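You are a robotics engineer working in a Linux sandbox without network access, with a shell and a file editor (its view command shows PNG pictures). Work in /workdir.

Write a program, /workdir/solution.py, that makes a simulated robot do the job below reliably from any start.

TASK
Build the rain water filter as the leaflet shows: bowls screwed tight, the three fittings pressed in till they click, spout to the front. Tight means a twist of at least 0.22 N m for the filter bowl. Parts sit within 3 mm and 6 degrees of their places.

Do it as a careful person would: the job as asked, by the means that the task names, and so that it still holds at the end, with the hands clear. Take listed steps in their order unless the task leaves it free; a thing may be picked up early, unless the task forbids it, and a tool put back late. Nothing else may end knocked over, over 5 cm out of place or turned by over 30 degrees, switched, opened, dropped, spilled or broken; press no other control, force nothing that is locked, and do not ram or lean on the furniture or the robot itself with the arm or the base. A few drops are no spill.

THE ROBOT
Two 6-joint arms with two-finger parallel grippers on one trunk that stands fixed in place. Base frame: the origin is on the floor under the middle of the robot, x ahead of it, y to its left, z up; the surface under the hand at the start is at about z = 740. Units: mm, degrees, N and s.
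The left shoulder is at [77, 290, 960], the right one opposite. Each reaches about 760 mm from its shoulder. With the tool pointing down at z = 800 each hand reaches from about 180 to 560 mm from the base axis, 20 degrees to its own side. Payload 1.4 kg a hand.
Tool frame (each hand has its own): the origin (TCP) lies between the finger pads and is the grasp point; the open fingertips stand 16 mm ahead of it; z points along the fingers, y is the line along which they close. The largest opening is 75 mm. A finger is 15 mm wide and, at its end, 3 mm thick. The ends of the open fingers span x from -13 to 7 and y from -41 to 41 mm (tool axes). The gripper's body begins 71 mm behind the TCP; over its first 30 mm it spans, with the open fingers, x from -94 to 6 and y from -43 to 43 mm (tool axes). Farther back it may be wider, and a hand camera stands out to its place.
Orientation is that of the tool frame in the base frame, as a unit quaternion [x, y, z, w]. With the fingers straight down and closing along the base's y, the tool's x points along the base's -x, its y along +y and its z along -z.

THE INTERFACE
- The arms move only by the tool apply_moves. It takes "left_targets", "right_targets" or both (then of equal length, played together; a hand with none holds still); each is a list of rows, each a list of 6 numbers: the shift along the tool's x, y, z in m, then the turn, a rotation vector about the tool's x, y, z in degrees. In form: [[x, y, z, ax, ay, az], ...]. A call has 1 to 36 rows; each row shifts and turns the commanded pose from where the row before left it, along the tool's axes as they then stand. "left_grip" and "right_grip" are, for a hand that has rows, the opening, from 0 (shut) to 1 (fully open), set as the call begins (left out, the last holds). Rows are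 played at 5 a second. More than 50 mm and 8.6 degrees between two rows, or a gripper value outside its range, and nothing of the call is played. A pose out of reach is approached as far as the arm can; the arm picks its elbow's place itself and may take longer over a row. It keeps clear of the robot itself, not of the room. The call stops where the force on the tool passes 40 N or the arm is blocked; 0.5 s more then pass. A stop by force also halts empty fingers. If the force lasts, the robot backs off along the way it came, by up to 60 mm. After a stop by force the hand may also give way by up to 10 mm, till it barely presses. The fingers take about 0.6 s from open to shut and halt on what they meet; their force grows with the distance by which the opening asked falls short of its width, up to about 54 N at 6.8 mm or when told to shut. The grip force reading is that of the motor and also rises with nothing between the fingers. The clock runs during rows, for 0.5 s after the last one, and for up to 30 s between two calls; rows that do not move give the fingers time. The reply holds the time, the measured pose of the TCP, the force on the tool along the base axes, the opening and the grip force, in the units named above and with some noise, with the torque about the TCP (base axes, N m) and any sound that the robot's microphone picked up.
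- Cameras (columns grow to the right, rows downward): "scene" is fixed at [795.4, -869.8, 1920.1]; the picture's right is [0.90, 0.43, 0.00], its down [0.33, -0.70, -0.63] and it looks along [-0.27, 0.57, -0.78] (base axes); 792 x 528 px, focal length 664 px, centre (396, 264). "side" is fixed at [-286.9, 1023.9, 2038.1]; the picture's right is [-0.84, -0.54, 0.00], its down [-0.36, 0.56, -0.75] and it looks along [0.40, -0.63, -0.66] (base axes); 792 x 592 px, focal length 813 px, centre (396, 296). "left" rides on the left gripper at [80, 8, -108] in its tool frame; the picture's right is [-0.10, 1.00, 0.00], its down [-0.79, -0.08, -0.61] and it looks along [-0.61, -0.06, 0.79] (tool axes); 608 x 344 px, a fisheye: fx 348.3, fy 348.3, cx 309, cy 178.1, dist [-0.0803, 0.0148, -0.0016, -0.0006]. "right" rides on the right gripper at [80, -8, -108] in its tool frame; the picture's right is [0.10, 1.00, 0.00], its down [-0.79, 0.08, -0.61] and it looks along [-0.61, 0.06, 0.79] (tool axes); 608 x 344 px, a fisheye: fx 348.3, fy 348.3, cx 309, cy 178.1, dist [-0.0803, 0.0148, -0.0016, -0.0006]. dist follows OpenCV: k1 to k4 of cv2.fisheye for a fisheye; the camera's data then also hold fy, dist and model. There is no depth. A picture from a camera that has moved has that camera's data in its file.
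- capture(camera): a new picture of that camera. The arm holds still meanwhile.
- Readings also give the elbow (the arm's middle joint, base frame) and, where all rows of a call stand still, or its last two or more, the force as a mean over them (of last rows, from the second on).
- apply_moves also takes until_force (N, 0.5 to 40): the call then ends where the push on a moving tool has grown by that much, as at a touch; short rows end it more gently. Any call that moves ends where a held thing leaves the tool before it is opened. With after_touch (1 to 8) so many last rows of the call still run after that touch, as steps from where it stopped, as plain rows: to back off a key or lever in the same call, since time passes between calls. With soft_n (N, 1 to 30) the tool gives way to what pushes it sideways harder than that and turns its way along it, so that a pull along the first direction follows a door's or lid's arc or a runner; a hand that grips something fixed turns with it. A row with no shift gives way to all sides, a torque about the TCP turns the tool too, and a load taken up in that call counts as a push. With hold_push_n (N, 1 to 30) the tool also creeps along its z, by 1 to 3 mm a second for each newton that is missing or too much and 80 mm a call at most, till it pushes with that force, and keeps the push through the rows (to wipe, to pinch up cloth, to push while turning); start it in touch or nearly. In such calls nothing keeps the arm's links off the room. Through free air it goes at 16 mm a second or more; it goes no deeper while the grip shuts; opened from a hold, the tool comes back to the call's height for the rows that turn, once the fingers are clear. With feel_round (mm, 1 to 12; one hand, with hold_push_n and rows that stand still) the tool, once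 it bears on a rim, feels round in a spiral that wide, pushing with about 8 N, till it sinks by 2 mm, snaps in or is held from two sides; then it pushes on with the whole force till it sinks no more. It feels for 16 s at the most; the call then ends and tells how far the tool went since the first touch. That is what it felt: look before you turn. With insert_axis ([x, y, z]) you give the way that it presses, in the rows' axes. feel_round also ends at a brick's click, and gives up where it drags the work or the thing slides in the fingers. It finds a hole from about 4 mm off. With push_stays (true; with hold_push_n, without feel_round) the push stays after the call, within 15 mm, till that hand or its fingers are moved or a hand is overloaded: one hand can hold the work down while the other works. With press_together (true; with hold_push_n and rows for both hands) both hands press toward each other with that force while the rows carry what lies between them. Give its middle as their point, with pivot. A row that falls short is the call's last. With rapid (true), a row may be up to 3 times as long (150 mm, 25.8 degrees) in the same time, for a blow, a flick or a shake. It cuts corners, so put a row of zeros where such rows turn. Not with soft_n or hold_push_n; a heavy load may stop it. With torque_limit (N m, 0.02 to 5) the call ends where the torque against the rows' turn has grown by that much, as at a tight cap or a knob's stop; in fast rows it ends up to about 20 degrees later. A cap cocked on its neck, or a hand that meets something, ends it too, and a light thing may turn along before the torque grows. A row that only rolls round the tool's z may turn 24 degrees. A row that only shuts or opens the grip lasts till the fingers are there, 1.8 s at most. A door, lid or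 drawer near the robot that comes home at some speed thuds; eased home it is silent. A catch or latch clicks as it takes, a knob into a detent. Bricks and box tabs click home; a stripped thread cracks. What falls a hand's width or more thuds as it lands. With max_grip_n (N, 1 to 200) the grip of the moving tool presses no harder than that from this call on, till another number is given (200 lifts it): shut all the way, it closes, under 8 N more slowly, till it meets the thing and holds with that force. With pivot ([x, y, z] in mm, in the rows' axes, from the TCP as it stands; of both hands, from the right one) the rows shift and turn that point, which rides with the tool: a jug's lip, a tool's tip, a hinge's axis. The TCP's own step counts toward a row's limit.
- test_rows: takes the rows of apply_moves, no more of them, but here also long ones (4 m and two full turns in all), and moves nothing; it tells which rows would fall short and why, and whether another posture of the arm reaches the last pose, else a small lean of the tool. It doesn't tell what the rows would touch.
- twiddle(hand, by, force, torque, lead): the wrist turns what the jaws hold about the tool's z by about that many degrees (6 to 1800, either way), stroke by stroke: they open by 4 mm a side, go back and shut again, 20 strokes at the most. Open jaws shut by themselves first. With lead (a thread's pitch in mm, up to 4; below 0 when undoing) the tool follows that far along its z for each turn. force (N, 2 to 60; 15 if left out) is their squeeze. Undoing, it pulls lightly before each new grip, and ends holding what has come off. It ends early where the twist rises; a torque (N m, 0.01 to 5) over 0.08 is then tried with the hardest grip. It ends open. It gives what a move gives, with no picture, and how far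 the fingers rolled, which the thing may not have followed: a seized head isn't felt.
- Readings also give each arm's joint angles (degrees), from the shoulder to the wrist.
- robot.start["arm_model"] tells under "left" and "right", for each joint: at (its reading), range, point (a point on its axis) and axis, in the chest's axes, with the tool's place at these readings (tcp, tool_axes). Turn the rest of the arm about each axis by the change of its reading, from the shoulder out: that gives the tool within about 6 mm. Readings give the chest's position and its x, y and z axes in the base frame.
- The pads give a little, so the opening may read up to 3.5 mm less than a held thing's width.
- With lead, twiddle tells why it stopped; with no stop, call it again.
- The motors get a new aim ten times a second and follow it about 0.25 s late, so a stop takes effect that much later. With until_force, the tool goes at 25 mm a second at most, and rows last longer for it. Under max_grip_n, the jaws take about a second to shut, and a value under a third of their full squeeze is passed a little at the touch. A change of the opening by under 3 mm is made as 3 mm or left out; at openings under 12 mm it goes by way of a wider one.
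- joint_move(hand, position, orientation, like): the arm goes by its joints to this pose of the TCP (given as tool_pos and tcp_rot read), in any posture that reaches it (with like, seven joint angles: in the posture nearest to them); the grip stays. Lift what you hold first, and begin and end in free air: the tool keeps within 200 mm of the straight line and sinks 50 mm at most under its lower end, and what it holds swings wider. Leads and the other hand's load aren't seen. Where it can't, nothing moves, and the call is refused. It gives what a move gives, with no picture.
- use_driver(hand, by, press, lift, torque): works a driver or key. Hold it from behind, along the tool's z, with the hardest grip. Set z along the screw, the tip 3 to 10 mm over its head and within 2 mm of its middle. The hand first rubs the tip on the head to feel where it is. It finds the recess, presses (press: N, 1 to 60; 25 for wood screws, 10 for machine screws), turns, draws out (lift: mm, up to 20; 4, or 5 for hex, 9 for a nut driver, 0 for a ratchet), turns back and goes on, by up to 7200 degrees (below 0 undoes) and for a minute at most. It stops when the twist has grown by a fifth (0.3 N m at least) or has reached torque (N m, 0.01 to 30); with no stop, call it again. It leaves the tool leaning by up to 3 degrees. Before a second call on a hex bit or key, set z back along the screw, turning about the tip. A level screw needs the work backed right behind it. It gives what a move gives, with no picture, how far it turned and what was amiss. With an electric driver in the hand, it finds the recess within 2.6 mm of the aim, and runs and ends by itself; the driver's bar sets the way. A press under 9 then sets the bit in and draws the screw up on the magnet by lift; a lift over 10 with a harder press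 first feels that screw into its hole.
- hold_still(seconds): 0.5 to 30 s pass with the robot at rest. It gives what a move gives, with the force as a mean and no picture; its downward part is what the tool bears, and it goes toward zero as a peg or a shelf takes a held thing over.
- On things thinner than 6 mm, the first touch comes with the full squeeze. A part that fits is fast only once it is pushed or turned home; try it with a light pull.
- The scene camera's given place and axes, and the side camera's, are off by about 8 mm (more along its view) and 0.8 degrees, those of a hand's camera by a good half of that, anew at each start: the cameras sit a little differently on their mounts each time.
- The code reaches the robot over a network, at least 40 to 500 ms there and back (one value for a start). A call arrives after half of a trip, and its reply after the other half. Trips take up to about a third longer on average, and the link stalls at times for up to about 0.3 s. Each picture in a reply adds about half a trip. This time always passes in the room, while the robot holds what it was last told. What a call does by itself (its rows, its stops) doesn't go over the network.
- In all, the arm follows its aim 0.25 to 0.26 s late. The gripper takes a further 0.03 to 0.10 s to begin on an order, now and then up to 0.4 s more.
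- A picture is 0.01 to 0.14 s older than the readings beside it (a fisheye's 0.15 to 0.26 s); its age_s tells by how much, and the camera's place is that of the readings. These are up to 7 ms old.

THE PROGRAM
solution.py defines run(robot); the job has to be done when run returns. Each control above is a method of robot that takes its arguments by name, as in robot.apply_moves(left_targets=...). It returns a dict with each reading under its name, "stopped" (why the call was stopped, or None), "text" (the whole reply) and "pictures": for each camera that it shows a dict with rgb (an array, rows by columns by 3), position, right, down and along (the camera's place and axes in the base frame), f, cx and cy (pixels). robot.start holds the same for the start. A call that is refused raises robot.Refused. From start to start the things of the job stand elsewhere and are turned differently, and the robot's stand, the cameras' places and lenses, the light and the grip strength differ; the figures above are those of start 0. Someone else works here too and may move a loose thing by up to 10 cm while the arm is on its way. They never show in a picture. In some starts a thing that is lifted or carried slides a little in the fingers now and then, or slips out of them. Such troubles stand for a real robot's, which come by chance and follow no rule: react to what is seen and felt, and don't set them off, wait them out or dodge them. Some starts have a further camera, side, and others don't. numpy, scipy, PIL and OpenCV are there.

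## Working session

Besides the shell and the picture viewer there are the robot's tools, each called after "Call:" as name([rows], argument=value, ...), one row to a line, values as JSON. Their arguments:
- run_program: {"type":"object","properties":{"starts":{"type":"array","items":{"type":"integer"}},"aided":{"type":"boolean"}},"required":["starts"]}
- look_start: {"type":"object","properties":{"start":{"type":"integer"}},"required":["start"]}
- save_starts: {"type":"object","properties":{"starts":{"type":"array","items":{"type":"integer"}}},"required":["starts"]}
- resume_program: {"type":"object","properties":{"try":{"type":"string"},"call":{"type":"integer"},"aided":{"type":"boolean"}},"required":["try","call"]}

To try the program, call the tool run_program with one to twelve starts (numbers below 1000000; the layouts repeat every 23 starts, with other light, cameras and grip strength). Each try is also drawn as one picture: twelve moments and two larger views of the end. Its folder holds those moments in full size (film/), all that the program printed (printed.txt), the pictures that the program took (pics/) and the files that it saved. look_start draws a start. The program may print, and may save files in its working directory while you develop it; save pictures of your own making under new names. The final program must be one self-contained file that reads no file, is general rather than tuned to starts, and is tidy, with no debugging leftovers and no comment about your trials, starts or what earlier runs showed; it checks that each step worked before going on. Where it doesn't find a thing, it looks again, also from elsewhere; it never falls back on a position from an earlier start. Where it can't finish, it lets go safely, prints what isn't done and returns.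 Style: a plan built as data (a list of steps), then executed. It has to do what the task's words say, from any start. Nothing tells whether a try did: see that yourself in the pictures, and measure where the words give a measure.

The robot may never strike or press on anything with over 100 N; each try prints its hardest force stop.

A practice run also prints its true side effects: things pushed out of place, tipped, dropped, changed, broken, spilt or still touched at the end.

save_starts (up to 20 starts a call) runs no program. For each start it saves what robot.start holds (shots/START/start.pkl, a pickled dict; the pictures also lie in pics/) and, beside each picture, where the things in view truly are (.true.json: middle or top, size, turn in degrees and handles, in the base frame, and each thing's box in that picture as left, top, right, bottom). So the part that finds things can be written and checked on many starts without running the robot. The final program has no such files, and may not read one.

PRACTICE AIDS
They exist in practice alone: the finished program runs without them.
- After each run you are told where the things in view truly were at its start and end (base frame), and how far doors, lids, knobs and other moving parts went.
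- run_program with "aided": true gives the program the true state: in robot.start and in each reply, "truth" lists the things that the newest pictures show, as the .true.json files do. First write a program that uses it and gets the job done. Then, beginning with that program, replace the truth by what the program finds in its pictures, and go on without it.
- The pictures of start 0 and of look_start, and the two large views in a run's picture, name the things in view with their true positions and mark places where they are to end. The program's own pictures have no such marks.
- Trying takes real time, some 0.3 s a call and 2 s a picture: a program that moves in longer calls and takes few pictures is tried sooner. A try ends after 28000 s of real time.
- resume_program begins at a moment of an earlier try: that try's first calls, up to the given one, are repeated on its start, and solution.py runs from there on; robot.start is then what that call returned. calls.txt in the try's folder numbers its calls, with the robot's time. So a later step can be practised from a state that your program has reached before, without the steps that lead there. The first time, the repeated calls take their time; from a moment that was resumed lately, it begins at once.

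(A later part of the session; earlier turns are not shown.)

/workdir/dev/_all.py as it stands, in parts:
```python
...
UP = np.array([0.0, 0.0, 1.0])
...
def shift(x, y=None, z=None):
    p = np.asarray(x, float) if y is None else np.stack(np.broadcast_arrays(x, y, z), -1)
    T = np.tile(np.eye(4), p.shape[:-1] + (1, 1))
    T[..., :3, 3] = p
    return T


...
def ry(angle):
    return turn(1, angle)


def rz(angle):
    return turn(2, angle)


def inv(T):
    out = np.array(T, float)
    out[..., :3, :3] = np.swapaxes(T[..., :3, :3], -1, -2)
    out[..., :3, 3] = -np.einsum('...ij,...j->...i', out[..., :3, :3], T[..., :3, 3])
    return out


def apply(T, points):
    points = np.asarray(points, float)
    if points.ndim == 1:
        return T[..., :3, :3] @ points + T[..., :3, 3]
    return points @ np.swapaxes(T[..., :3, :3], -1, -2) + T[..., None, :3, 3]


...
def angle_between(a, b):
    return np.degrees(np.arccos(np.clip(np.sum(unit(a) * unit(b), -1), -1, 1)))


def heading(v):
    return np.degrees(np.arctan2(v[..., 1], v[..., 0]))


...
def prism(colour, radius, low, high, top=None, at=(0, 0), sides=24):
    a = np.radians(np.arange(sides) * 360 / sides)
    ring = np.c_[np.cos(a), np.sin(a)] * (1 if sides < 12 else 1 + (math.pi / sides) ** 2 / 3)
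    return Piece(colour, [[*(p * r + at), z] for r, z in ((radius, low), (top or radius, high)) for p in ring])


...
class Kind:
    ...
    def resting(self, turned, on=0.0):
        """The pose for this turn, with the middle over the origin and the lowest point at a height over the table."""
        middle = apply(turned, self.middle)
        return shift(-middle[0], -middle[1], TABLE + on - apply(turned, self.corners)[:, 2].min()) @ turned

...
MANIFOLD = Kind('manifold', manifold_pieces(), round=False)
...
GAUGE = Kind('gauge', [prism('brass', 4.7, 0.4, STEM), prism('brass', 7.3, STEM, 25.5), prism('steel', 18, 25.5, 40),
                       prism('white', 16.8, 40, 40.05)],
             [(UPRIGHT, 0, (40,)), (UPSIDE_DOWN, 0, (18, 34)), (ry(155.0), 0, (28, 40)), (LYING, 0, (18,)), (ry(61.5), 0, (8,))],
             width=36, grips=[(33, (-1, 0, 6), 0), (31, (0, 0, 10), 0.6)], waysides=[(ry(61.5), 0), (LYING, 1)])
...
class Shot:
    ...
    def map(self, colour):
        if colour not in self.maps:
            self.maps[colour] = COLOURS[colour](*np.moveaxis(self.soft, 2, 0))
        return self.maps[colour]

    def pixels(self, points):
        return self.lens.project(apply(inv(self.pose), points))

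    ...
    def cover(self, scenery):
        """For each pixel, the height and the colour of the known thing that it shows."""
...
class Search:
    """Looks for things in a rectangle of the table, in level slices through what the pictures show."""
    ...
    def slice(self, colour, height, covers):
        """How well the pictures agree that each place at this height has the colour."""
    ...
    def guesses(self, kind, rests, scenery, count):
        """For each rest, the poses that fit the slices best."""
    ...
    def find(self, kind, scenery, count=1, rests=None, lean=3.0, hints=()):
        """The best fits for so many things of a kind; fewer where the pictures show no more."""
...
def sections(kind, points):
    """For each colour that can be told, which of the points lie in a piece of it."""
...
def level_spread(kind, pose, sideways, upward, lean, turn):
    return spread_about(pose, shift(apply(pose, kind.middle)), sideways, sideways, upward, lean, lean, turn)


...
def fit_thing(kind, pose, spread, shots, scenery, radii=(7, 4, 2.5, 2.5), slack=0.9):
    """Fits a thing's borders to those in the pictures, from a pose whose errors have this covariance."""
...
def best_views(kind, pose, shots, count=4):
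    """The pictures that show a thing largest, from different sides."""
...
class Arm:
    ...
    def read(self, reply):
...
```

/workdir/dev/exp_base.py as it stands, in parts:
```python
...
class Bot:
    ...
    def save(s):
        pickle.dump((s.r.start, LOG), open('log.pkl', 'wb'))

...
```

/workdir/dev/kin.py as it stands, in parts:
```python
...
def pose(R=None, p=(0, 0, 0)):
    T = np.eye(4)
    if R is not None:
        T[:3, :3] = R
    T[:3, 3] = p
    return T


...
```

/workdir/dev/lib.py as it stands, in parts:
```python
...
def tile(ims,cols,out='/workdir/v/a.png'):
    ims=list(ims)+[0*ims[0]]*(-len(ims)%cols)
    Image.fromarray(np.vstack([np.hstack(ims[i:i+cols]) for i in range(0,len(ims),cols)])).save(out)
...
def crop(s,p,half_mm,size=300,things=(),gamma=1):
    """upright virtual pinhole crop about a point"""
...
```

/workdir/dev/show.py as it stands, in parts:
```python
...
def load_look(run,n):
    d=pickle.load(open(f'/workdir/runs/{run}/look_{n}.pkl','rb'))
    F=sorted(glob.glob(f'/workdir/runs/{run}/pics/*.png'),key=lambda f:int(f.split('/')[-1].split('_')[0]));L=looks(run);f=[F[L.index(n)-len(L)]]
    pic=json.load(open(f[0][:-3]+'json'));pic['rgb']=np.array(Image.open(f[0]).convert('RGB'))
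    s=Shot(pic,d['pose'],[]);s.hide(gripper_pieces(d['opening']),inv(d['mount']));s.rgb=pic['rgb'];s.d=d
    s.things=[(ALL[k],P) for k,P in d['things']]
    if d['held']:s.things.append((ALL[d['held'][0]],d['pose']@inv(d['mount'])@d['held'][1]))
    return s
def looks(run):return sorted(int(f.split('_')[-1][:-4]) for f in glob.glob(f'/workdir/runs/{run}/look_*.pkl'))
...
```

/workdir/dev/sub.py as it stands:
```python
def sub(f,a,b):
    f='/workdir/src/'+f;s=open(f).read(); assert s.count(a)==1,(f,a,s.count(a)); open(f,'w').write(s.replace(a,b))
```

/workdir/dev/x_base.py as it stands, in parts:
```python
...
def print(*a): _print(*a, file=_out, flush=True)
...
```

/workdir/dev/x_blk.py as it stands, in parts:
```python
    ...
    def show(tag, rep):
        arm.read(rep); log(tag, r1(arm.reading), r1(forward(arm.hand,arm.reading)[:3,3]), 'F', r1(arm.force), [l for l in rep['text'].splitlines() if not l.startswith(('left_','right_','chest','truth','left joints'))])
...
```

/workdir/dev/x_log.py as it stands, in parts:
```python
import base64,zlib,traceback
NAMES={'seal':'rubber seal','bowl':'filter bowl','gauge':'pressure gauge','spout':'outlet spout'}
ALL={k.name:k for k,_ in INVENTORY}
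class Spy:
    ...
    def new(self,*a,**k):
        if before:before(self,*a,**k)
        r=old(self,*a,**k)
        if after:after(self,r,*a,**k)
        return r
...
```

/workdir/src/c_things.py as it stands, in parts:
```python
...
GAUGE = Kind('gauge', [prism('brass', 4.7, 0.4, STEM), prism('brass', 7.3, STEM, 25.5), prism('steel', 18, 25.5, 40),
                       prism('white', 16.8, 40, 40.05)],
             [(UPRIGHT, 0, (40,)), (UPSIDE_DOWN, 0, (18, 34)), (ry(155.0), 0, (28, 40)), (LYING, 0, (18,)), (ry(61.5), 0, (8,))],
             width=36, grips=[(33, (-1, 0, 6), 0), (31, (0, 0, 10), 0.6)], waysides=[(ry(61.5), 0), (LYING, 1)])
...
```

```bash
cd /workdir; export OMP_NUM_THREADS=1 OPENBLAS_NUM_THREADS=1; cat dev/show.py; grep -B8 "STOP" runs/036_start47/out.txt | cut -c1-200; sed -n 484,490p runs/036_start47/calls.txt | cut -c1-200; python3 dev/show.py 036_start50 spout 60 868 884 886 989 1010 1015
```

```text
"""show.py run kindname half_mm calls... : crops with overlay"""
exec(open('/workdir/dev/lib.py').read())
ALL={k.name:k for k,_ in INVENTORY}
def load_look(run,n):
    d=pickle.load(open(f'/workdir/runs/{run}/look_{n}.pkl','rb'))
    F=sorted(glob.glob(f'/workdir/runs/{run}/pics/*.png'),key=lambda f:int(f.split('/')[-1].split('_')[0]));L=looks(run);f=[F[L.index(n)-len(L)]]
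    pic=json.load(open(f[0][:-3]+'json'));pic['rgb']=np.array(Image.open(f[0]).convert('RGB'))
    s=Shot(pic,d['pose'],[]);s.hide(gripper_pieces(d['opening']),inv(d['mount']));s.rgb=pic['rgb'];s.d=d
    s.things=[(ALL[k],P) for k,P in d['things']]
    if d['held']:s.things.append((ALL[d['held'][0]],d['pose']@inv(d['mount'])@d['held'][1]))
    return s
def looks(run):return sorted(int(f.split('_')[-1][:-4]) for f in glob.glob(f'/workdir/runs/{run}/look_*.pkl'))
if __name__=='__main__':
    run,name,half=sys.argv[1:4];ims=[];L=looks(run)
    for n in sys.argv[4:]:
        n=max(k for k in L if k<=int(n));s=load_look(run,n)
        if name=='full':ims.append(s.rgb);continue
        if name[0]=='@':p=apply(s.d['M'],eval(name[1:]))
        else:
            c=[(k,P) for k,P in s.things if k.name.startswith(name)];k,P=c[-1] if s.d['held'] else min(c,key=lambda t:norm(t[1][:3,3]-apply(s.pose,(0,0,170))));p=apply(P,k.middle)
        im=crop(s,p,float(half),300,[(k.pieces,P) for k,P in s.things if norm(apply(P,k.middle)-p)<60]);cv2.putText(im,str(n),(3,14),0,.5,(255,255,0));ims.append(im)
    tile(ims,min(len(ims),2 if name=='full' else 4))
 459 1050    swing -30 torque 0.99 [1.8,4.7,-0.6]
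 464 1058    swing -2 torque 0.44 [-0.0,-0.6,1.0]
 465 1059    swing -3 torque 0.69 [-0.3,-0.9,1.6]
 466 1060    swing -4 torque 0.91 [-0.1,-0.9,1.6]
 470 1067   turned -1114.5 free torque [9.0,12.0,15.4]
 470 1067 == place bowl -105.0 cpu82
 470 1067  take bowl r q[-10,63,67,15,54,-82] tilt47 roll-29 o68 back
 476 1087   aim at[679,-335,772] tilt91 | true-est[-1.7,-0.2,-3.7] tilt91 212/406
 488 1107 STOP stopped in row 4 (right hand): the force on the tool passed its limit at 40 N (the readings are from after the stop); the commanded pose is now the measured one
484 1100.8 s apply_moves
485 1102.1 s apply_moves
486 1104.2 s apply_moves
487 1105.4 s apply_moves
488 1106.8 s apply_moves
489 1108.3 s apply_moves
490 1109.2 s joint_moveTraceback (most recent call last):
  File "/workdir/dev/show.py", line 20, in <module>
    c=[(k,P) for k,P in s.things if k.name.startswith(name)];k,P=c[-1] if s.d['held'] else min(c,key=lambda t:norm(t[1][:3,3]-apply(s.pose,(0,0,170))));p=apply(P,k.middle)
                                                                                           ~~~^^^^^^^^^^^^^^^^^^^^^^^^^^^^^^^^^^^^^^^^^^^^^^^^^^^^^^^^^
ValueError: min() iterable argument is empty
```

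View /workdir/v/a.png

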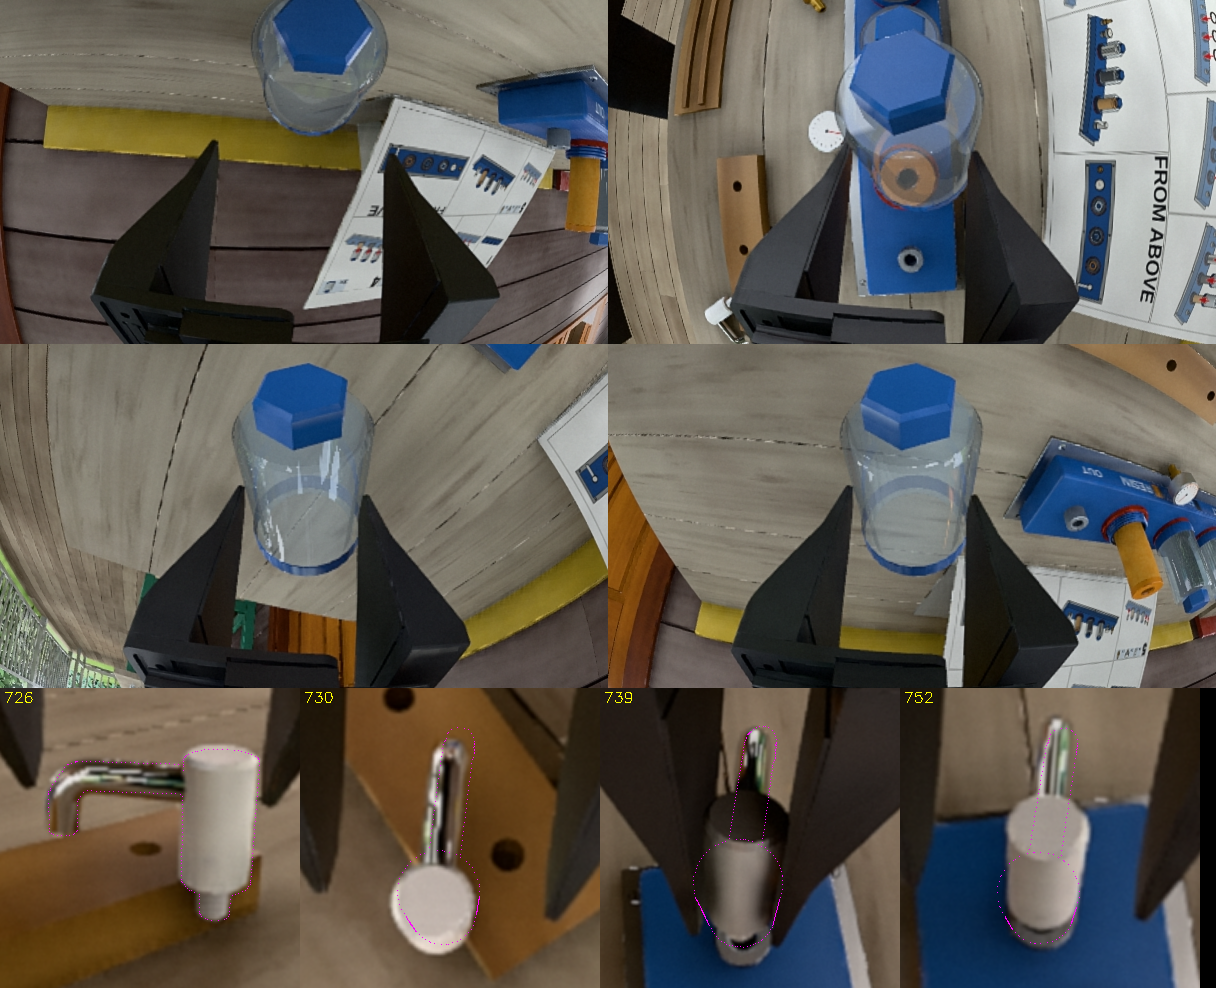

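```bash
cd /workdir; export OMP_NUM_THREADS=1 OPENBLAS_NUM_THREADS=1; python3 dev/show.py 036_start50 spout 70 868 884 886 989 1015 1026 1039
```

```text
(no output)
```

View /workdir/v/a.png

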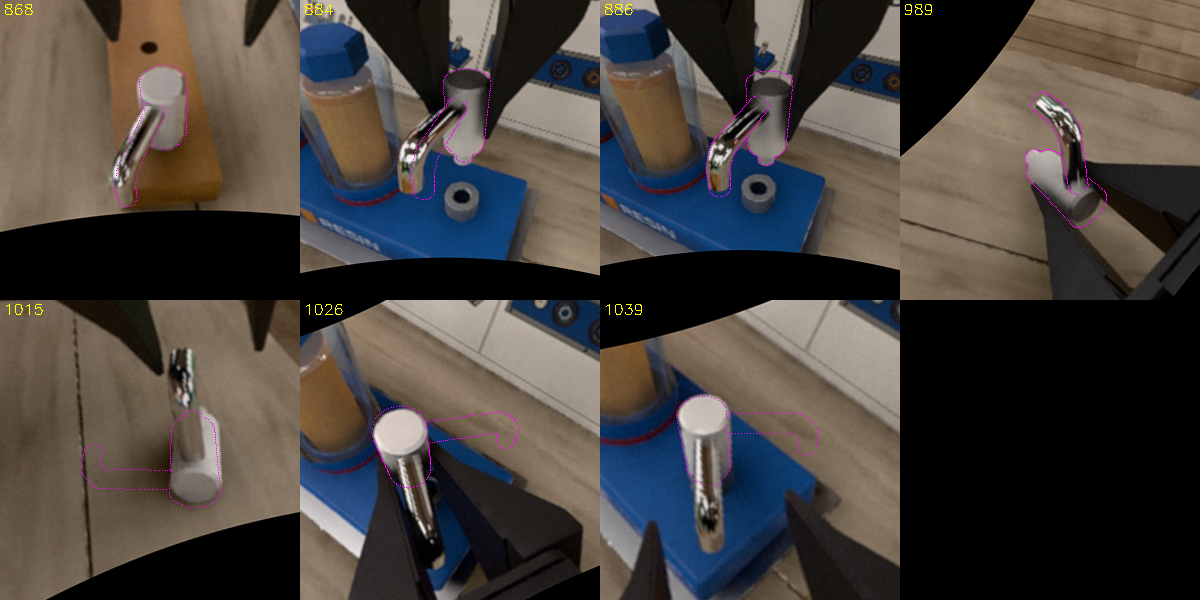

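```bash
cd /workdir; export OMP_NUM_THREADS=1 OPENBLAS_NUM_THREADS=1; awk '/place spout/{f=1} f' runs/036_start53/out.txt | grep -v "push\|swing" | cut -c1-170 | head -22; awk '/place gauge/{f=1} f' runs/036_start52/out.txt | grep -v "push\|swing" | cut -c1-170 | head -24; python3 dev/show.py 036_start53 '@(0,-178,60)' 70 727 736 741 ; cp v/a.png v/b.png;  python3 dev/show.py 036_start50 '@(-262,-83,14)' 45 711 725 727 729 731 733 735 774 776 778 780 792; python3 -c "
from PIL import Image
a,b=Image.open('v/a.png'),Image.open('v/b.png');c=Image.new('RGB',(max(a.width,b.width),a.height+b.height));c.paste(b,(0,0));c.paste(a,(0,b.height));c.save('v/a.png')"
```

```text
 710 1741 == place spout -178.0 cpu93
 710 1741  take spout r q[-7,59,77,71,84,-6] tilt23 roll6 o43
 716 1769   aim at[375,-308,747] tilt90 yaw171 | true-est[1.5,1.0,0.9] tilt90 yaw82 125/206
 721 1779   gripped 19.7 miss [-0.2,-1.7,1.0] 
 724 1789   inhand [-0.2] [0.4,0.5,-0.6] 12/69 11/72 o19.7 at[472,-259,833] tilt0 yaw-119 | true-est[-0.6,-0.1,-1.9] tilt2 yaw-117 bias None
 724 1789   lower r q[-14,50,92,41,23,-94] tilt67 roll0 o43 back to [490.0,-268.0,776.9]
 731 1803    down [-1.5,0.3,2.7] F [0.1,2.4,3.6]
 736 1810   confirm at[479,-251,803] tilt1 yaw-156 | true-est[-8.3,-5.9,-1.5] tilt3 yaw-119 48/92
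 736 1810 == press spout -178.0 cpu105
 736 1810   astray 66.7 at[479,-251,803] tilt1 yaw-156 | true-est[-8.3,-5.9,-1.5] tilt3 yaw-119 48/92
 739 1825   aim at[482,-250,803] tilt0 yaw-156 | true-est[-11.0,-7.2,-1.9] tilt3 yaw-119 48/92
Trouble: something is in the way of the right arm.
 743 1833  recover
 748 1842 == place spout -178.0 cpu108
 748 1842  SEEK spout at[479,-251,803] tilt1 yaw-156 | true-est[-8.3,-5.9,-1.5] tilt3 yaw-119 48/92
 754 1860   found at[470,-260,801] tilt2 yaw-115 | true-est[0.7,1.3,0.2] tilt3 yaw-115 187/265
 754 1860 == press spout -178.0 cpu111
 754 1860   astray 25.1 at[470,-260,801] tilt2 yaw-115 | true-est[0.7,1.3,0.2] tilt3 yaw-115 187/265
 757 1870   aim at[471,-259,802] tilt0 yaw-115 | true-est[-0.4,0.4,-0.5] tilt3 yaw-115 187/265
 762 1880   gripped 19.7 miss [-1.3,0.4,-1.6] r q[1,55,62,66,90,36] tilt0 roll0 o33
 763 1882   astray 25.1 at[470,-260,801] tilt2 yaw-115 | true-est[0.7,1.3,0.2] tilt3 yaw-115 187/265
 764 1882   astray 2.5 at[469,-268,802] tilt1 yaw-92 | true-est[-0.3,1.1,-0.7] tilt1 yaw-91 57/105
 605 1508 == place gauge 150.0 cpu82
 605 1508  take gauge r q[-14,80,40,48,54,114] tilt37 roll0 o58
 611 1533   aim at[654,-303,762] tilt180 | true-est[-0.3,0.1,-2.0] tilt180 48/72
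 619 1548    settle [[1.0,-2.9,2.6],[2.5,0.2,4.2],[2.4,0.0,4.0],[-2.2,0.2,2.3]] F [-12.0,3.8,4.7]
 620 1550   gripped 34.3 miss [0.1,-0.5,2.5] 
 624 1565   inhand [0.0] [5.5,-0.4,-8.2] 27/45 44/48 o34.3 at[355,241,793] tilt91 | true-est[4.9,5.2,-2.4] tilt92 bias None
 626 1568   inhand [-0.0] [1.0,-0.0,-1.3] 46/49 45/49 o34.3 at[361,247,792] tilt91 | true-est[5.8,7.3,-2.5] tilt92 bias None
 626 1568   lower r q[63,64,69,-7,97,3] tilt52 roll-7 o58 to [354.9,232.5,758.1]
 632 1579    down [1.1,0.4,1.5] F [-0.4,-1.8,3.9]
 637 1587   confirm at[364,250,758] tilt90 | true-est[7.4,8.2,0.1] tilt90 12/31
 637 1587  take gauge l q[-12,55,94,57,63,42] tilt37 roll0 o58
Trouble: the gauge is not where it was.
 642 1609  recover
 644 1613 == place gauge 150.0 cpu89
 644 1613  SEEK gauge at[364,250,758] tilt90 | true-est[7.4,8.2,0.1] tilt90 19/94
 651 1635   found at[364,261,769] tilt62 | true-est[7.1,-2.9,-10.9] tilt90 15/97
 651 1635  take gauge l q[-13,38,112,41,69,59] tilt24 roll0 o58
Trouble: the gauge is not where it was.
 656 1651  recover
 658 1654 == place gauge 150.0 cpu94
 658 1654  SEEK gauge at[364,261,769] tilt62 | true-est[7.1,-2.9,-10.9] tilt90 28/97
 664 1675   found at[369,258,758] tilt90 | true-est[2.2,-0.3,0.2] tilt90 39/97
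 664 1675  take gauge l q[-12,58,88,62,65,38] tilt37 roll0 o58
 669 1691   aim at[369,259,757] tilt90 | true-est[1.7,-1.1,0.5] tilt90 58/128
```

View /workdir/v/a.png

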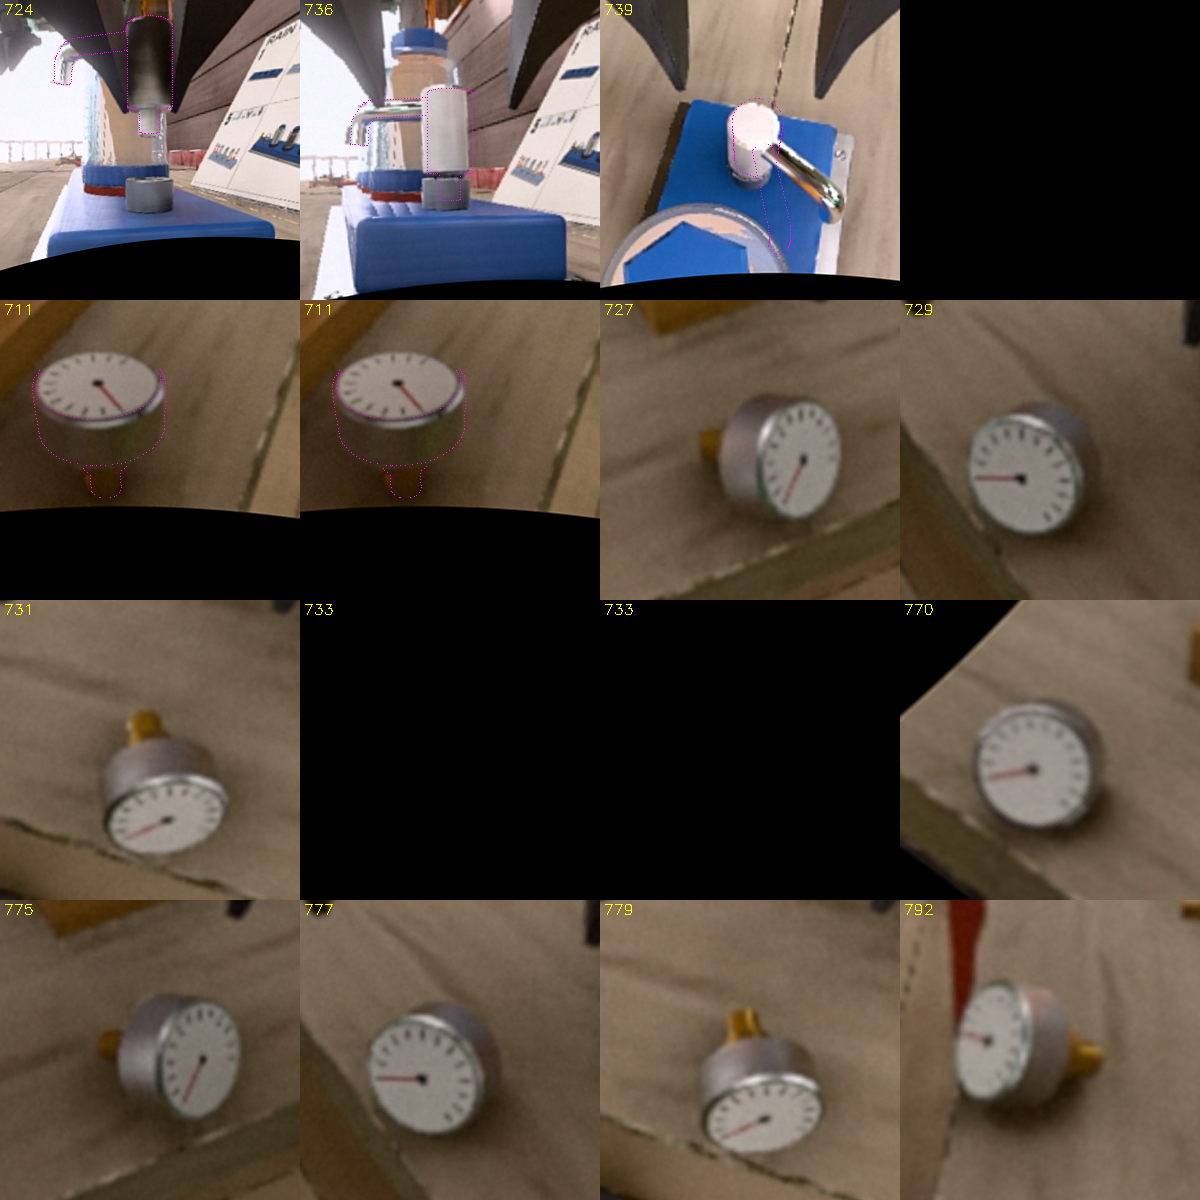

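```bash
cd /workdir; export OMP_NUM_THREADS=1 OPENBLAS_NUM_THREADS=1; cat > dev/t42.py <<'EOF'
import sys;a=sys.argv;__name__='x'
exec(open('/workdir/dev/show.py').read())
def case(run,calls,kind,verbose=True,rests=None):
    S=[load_look(run,n) for n in calls];M=S[0].d['M']
    M0=shift(490+50*round((M[0,3]-490)/50),10+50*round((M[1,3]-10)/50),740)
    name={'gauge':'pressure gauge','spout':'outlet spout'}.get(kind.name,kind.name)
    t=[t for s in S for t in s.d['truth'] if t['name']==name][-1];c=apply(M@inv(M0),t['centre'])
    scen=[(MANIFOLD.pieces,M)]+[(k.pieces,P) for k,P in S[0].things if k is not kind]
    se=Search(S,c[:2]-190,c[:2]+190)
    print('true tilt',t['tilt'],'z',t['centre'][2])
    if verbose:
      for f,P in se.guesses(kind,rests or kind.rests,scen,4):
        V=best_views(kind,P,S);F=fit_thing(kind,P,level_spread(kind,P,5,2,6,10),V,scen,(7,4,2.5,2.5))
        print('  %.2f'%f,np.round(apply(P,kind.middle)-c),'tilt%d yaw%d'%(angle_between(P[:3,2],UP),heading(P[:3,2])),'->',np.round(apply(F.pose,kind.middle)-c),'tilt%d yaw%d'%(angle_between(F.pose[:3,2],UP),heading(F.pose[:3,2])),F.agreeing,F.expected)
    for F in se.find(kind,scen,1,rests,lean=6):print('FOUND',np.round(apply(F.pose,kind.middle)-c,1),'tilt%d yaw%d'%(angle_between(F.pose[:3,2],UP),heading(F.pose[:3,2])),F.agreeing,F.expected)
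    return S
EOF
cat > /tmp/t.py <<'EOF'
exec(open('/workdir/dev/t42.py').read())
print([n for n in looks('036_start50') if 720<n<870],[n for n in looks('036_start52') if 635<n<670])
S=case('036_start50',[727,729,731],GAUGE)
ims=[]
for s in S:
    p=apply(s.d['M'],(-262,-83,14));px=s.pixels(p).astype(int)
    for m in (s.rgb,np.dstack([s.map('brass'),s.map('white'),s.map('chrome')])*255):
        ims.append(cv2.resize(np.pad(m.astype(np.uint8),((60,60),(60,60),(0,0)))[px[1]:px[1]+120,px[0]:px[0]+120],None,fx=2,fy=2))
tile(ims,6)
EOF
python3 /tmp/t.py
```

```text
[727, 729, 731, 733, 736, 738, 741, 744, 747, 749, 751, 753, 755, 757, 760, 762, 764, 766, 768, 770, 775, 777, 779, 781, 784, 786, 789, 792, 794, 796, 807, 817, 821, 823, 825, 827, 829, 845, 847, 849, 851, 854, 857, 859, 861, 864, 868] [637, 640, 642, 647, 649, 651, 653, 656, 660, 662, 664, 666, 669]
true tilt 61 z 753.0
  0.42 [-19. -10.   7.] tilt0 yaw0 -> [-16.  -8.   7.] tilt3 yaw66 13 61
  0.36 [-61. -91.   7.] tilt179 yaw0 -> [-60. -93.   7.] tilt178 yaw-128 5 30
  0.33 [ -67. -187.    7.] tilt179 yaw0 -> [ -66. -188.    7.] tilt179 yaw76 6 24
  0.29 [ -82. -106.    7.] tilt179 yaw0 -> [ -81. -108.    7.] tilt176 yaw-164 9 29
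  0.24 [ -85. -133.    7.] tilt179 yaw0 -> [ -82. -135.    7.] tilt176 yaw24 9 26
  0.47 [-61. -91.  13.] tilt154 yaw-59 -> [-61. -89.  12.] tilt149 yaw-51 13 23
  0.46 [ -64. -184.   13.] tilt154 yaw29 -> [ -63. -188.   14.] tilt156 yaw33 10 27
  0.41 [-61. -85.  13.] tilt154 yaw0 -> [-61. -84.  12.] tilt156 yaw-6 9 28
  0.40 [ -70. -181.   13.] tilt154 yaw119 -> [ -69. -180.   12.] tilt155 yaw117 8 26
  0.52 [ -58. -103.    5.] tilt90 yaw-90 -> [ -58. -101.    5.] tilt90 yaw-94 6 27
  0.51 [-58. -88.   5.] tilt90 yaw90 -> [-56. -86.   5.] tilt88 yaw92 5 31
  0.46 [ -55. -184.    5.] tilt90 yaw0 -> [ -55. -184.    5.] tilt89 yaw1 6 23
  0.44 [ -70. -184.    5.] tilt90 yaw180 -> [ -71. -184.    5.] tilt90 yaw-175 6 33
  0.52 [ -52. -112.    1.] tilt61 yaw-100 -> [ -52. -113.    1.] tilt61 yaw-101 6 30
  0.51 [-49. -97.   1.] tilt61 yaw80 -> [-49. -97.   1.] tilt61 yaw79 1 24
  0.44 [ -49. -109.    1.] tilt61 yaw-59 -> [ -48. -111.    1.] tilt61 yaw-54 4 28
  0.44 [-55. -97.   1.] tilt61 yaw119 -> [-55. -97.   1.] tilt61 yaw119 0 14
FOUND [-60.8 -88.7  12.3] tilt149 yaw-51 13 23
```

View /workdir/v/a.png

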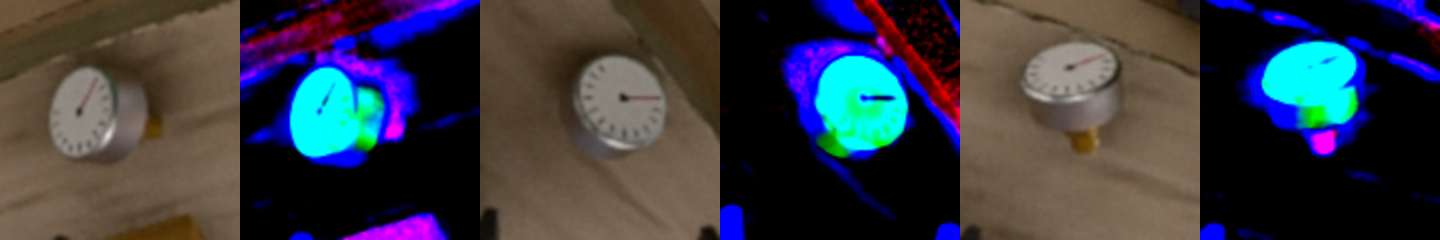

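```bash
cd /workdir; export OMP_NUM_THREADS=1 OPENBLAS_NUM_THREADS=1; cat > /tmp/ed.py <<'EOF'
exec(open('/workdir/dev/sub.py').read())
sub('c_things.py', "prism('white', 16.8, 40, 40.05)],", "prism('white', 16.8, 40, 40.05), prism('white', 16, 34, 39.9, sides=12)],")
sub('c_things.py', "(ry(61.5), 0, (8,))]", "(ry(61.5), 0, (7, 17))]")
EOF
python3 /tmp/ed.py; cat > /tmp/t.py <<'EOF'
exec(open('/workdir/dev/t42.py').read())
case('036_start50',[727,729,731],GAUGE)
for c in ([775,777,779],[821,823,825],[845,847,849],[851,854,857]):case('036_start50',c,GAUGE,False)
case('036_start52',[647,649,651],GAUGE)
case('036_start52',[660,662,664],GAUGE,False)
EOF
python3 /tmp/t.py
```

```text
true tilt 61 z 753.0
  0.42 [-19. -10.   7.] tilt0 yaw0 -> [-16.  -8.   7.] tilt3 yaw66 13 61
  0.36 [-61. -91.   7.] tilt179 yaw0 -> [-60. -93.   7.] tilt178 yaw-128 5 30
  0.33 [ -67. -187.    7.] tilt179 yaw0 -> [ -66. -188.    7.] tilt179 yaw76 6 24
  0.29 [ -82. -106.    7.] tilt179 yaw0 -> [ -81. -108.    7.] tilt176 yaw-164 9 29
  0.24 [ -85. -133.    7.] tilt179 yaw0 -> [ -82. -135.    7.] tilt176 yaw24 9 26
  0.47 [-61. -91.  13.] tilt154 yaw-59 -> [-61. -89.  12.] tilt149 yaw-51 13 23
  0.46 [ -64. -184.   13.] tilt154 yaw29 -> [ -63. -188.   14.] tilt156 yaw33 10 27
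  0.41 [-61. -85.  13.] tilt154 yaw0 -> [-61. -84.  12.] tilt156 yaw-6 9 28
  0.40 [ -70. -181.   13.] tilt154 yaw119 -> [ -69. -180.   12.] tilt155 yaw117 8 26
  0.28 [ -58. -103.    5.] tilt90 yaw-100 -> [ -58. -103.    5.] tilt91 yaw-100 11 28
  0.27 [-58. -91.   5.] tilt90 yaw100 -> [-58. -92.   5.] tilt90 yaw101 3 29
  0.24 [ -55. -184.    5.] tilt90 yaw10 -> [ -54. -184.    5.] tilt88 yaw8 7 25
  0.23 [-7. -4.  5.] tilt90 yaw-149 -> [-7. -4.  5.] tilt91 yaw-152 10 143
FOUND [-60.8 -88.7  12.3] tilt149 yaw-51 13 23
true tilt 61 z 753.0
FOUND [-61.1 -86.9  12.4] tilt149 yaw-53 14 26
true tilt 62 z 753.0
FOUND [-105.3   69.1   13. ] tilt155 yaw48 9 17
true tilt 61 z 753.0
FOUND [-116.2   94.6   12.4] tilt154 yaw-69 10 22
true tilt 61 z 753.0
FOUND [-0.4 -0.1  2.5] tilt87 yaw-34 34 69
true tilt 90 z 758.0
  0.29 [-7. 14.  2.] tilt0 yaw0 -> [-2. 16.  2.] tilt7 yaw76 12 63
  0.39 [-7. -1.  2.] tilt179 yaw0 -> [-6. -1.  3.] tilt175 yaw-15 19 79
  0.23 [-130.  -70.    2.] tilt179 yaw0 -> [-132.  -70.    2.] tilt178 yaw8 8 24
  0.47 [-10.  -1.   8.] tilt154 yaw50 -> [-8.  2.  8.] tilt153 yaw39 39 82
  0.44 [-13.  -1.   8.] tilt154 yaw150 -> [-8.  1.  8.] tilt150 yaw137 22 90
  0.41 [-10.  -4.   8.] tilt154 yaw-30 -> [-7. -3.  7.] tilt156 yaw-26 25 77
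  0.38 [-13.  -4.   8.] tilt154 yaw-149 -> [-8. -3.  8.] tilt155 yaw-143 17 89
  0.51 [-7. -1.  0.] tilt90 yaw80 -> [-3.  2.  1.] tilt91 yaw64 57 110
  0.46 [-4. -1.  0.] tilt90 yaw50 -> [-3.  2.  1.] tilt90 yaw61 59 110
  0.29 [ -7. -10.   0.] tilt90 yaw-80 -> [ -6. -10.   0.] tilt92 yaw-83 24 86
  0.29 [-4. -4.  0.] tilt90 yaw20 -> [-6. -6. -1.] tilt92 yaw23 15 90
  0.35 [-4. -1. -4.] tilt61 yaw80 -> [-2. -0. -6.] tilt57 yaw81 32 107
  0.27 [-4. -7. -4.] tilt61 yaw40 -> [-5. -7. -4.] tilt62 yaw51 18 117
  0.23 [-7. -4. -4.] tilt61 yaw110 -> [-7.  1. -4.] tilt59 yaw105 14 94
FOUND [-3.3  2.1  0.9] tilt91 yaw64 57 110
true tilt 90 z 758.0
FOUND [-2.   0.8 -0.4] tilt89 yaw58 68 118
```

```bash
cd /workdir; export OMP_NUM_THREADS=1 OPENBLAS_NUM_THREADS=1; cat > /tmp/t.py <<'EOF'
exec(open('/workdir/dev/t42.py').read())
S=[load_look('036_start50',n) for n in [727,729,731]];M=S[0].d['M'];c=apply(M@inv(shift(540,-140,740)),(278,-224,753))
scen=[(MANIFOLD.pieces,M)]+[(k.pieces,P) for k,P in S[0].things if k is not GAUGE]
R=[]
for yaw in range(0,360,20):
    P=shift(*c[:2],0)@rz(yaw)@GAUGE.resting(ry(61.5));F=fit_thing(GAUGE,P,level_spread(GAUGE,P,5,2,6,10),S,scen,(7,4,2.5,2.5));R.append(F)
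F=max(R,key=lambda f:f.share);print(apply(F.pose,GAUGE.middle)-c,angle_between(F.pose[:3,2],UP),heading(F.pose[:3,2]),F.agreeing,F.expected,[round(f.share,2) for f in R])
ims=[crop(s,c,45,240,[(GAUGE.pieces,F.pose)]) for s in S]
se=Search(S,c[:2]-60,c[:2]+60);cov=[s.cover(scen) for s in S]
for h in (7,17,25):
    im=np.dstack([se.slice('brass',740+h,cov),se.slice('white',740+h,cov),0*se.slice('white',740+h,cov)])
    pts=apply(inv(F.pose),np.stack(np.broadcast_arrays(se.xs[None],se.ys[:,None],740+h),-1));im[...,2]=np.max(list(sections(GAUGE,pts).values()),0)
    ims.append(cv2.resize((im*255).astype(np.uint8),(240,240),interpolation=0))
tile(ims,6)
EOF
python3 /tmp/t.py
```

```text
[-1.12  0.03  1.37] 60.92652560807315 -151.48590470839136 33 70 [0.01, 0.0, 0.0, 0.0, 0.0, 0.02, 0.03, 0.07, 0.04, 0.1, 0.41, 0.42, 0.11, 0.09, 0.03, 0.01, 0.02, 0.02]
```

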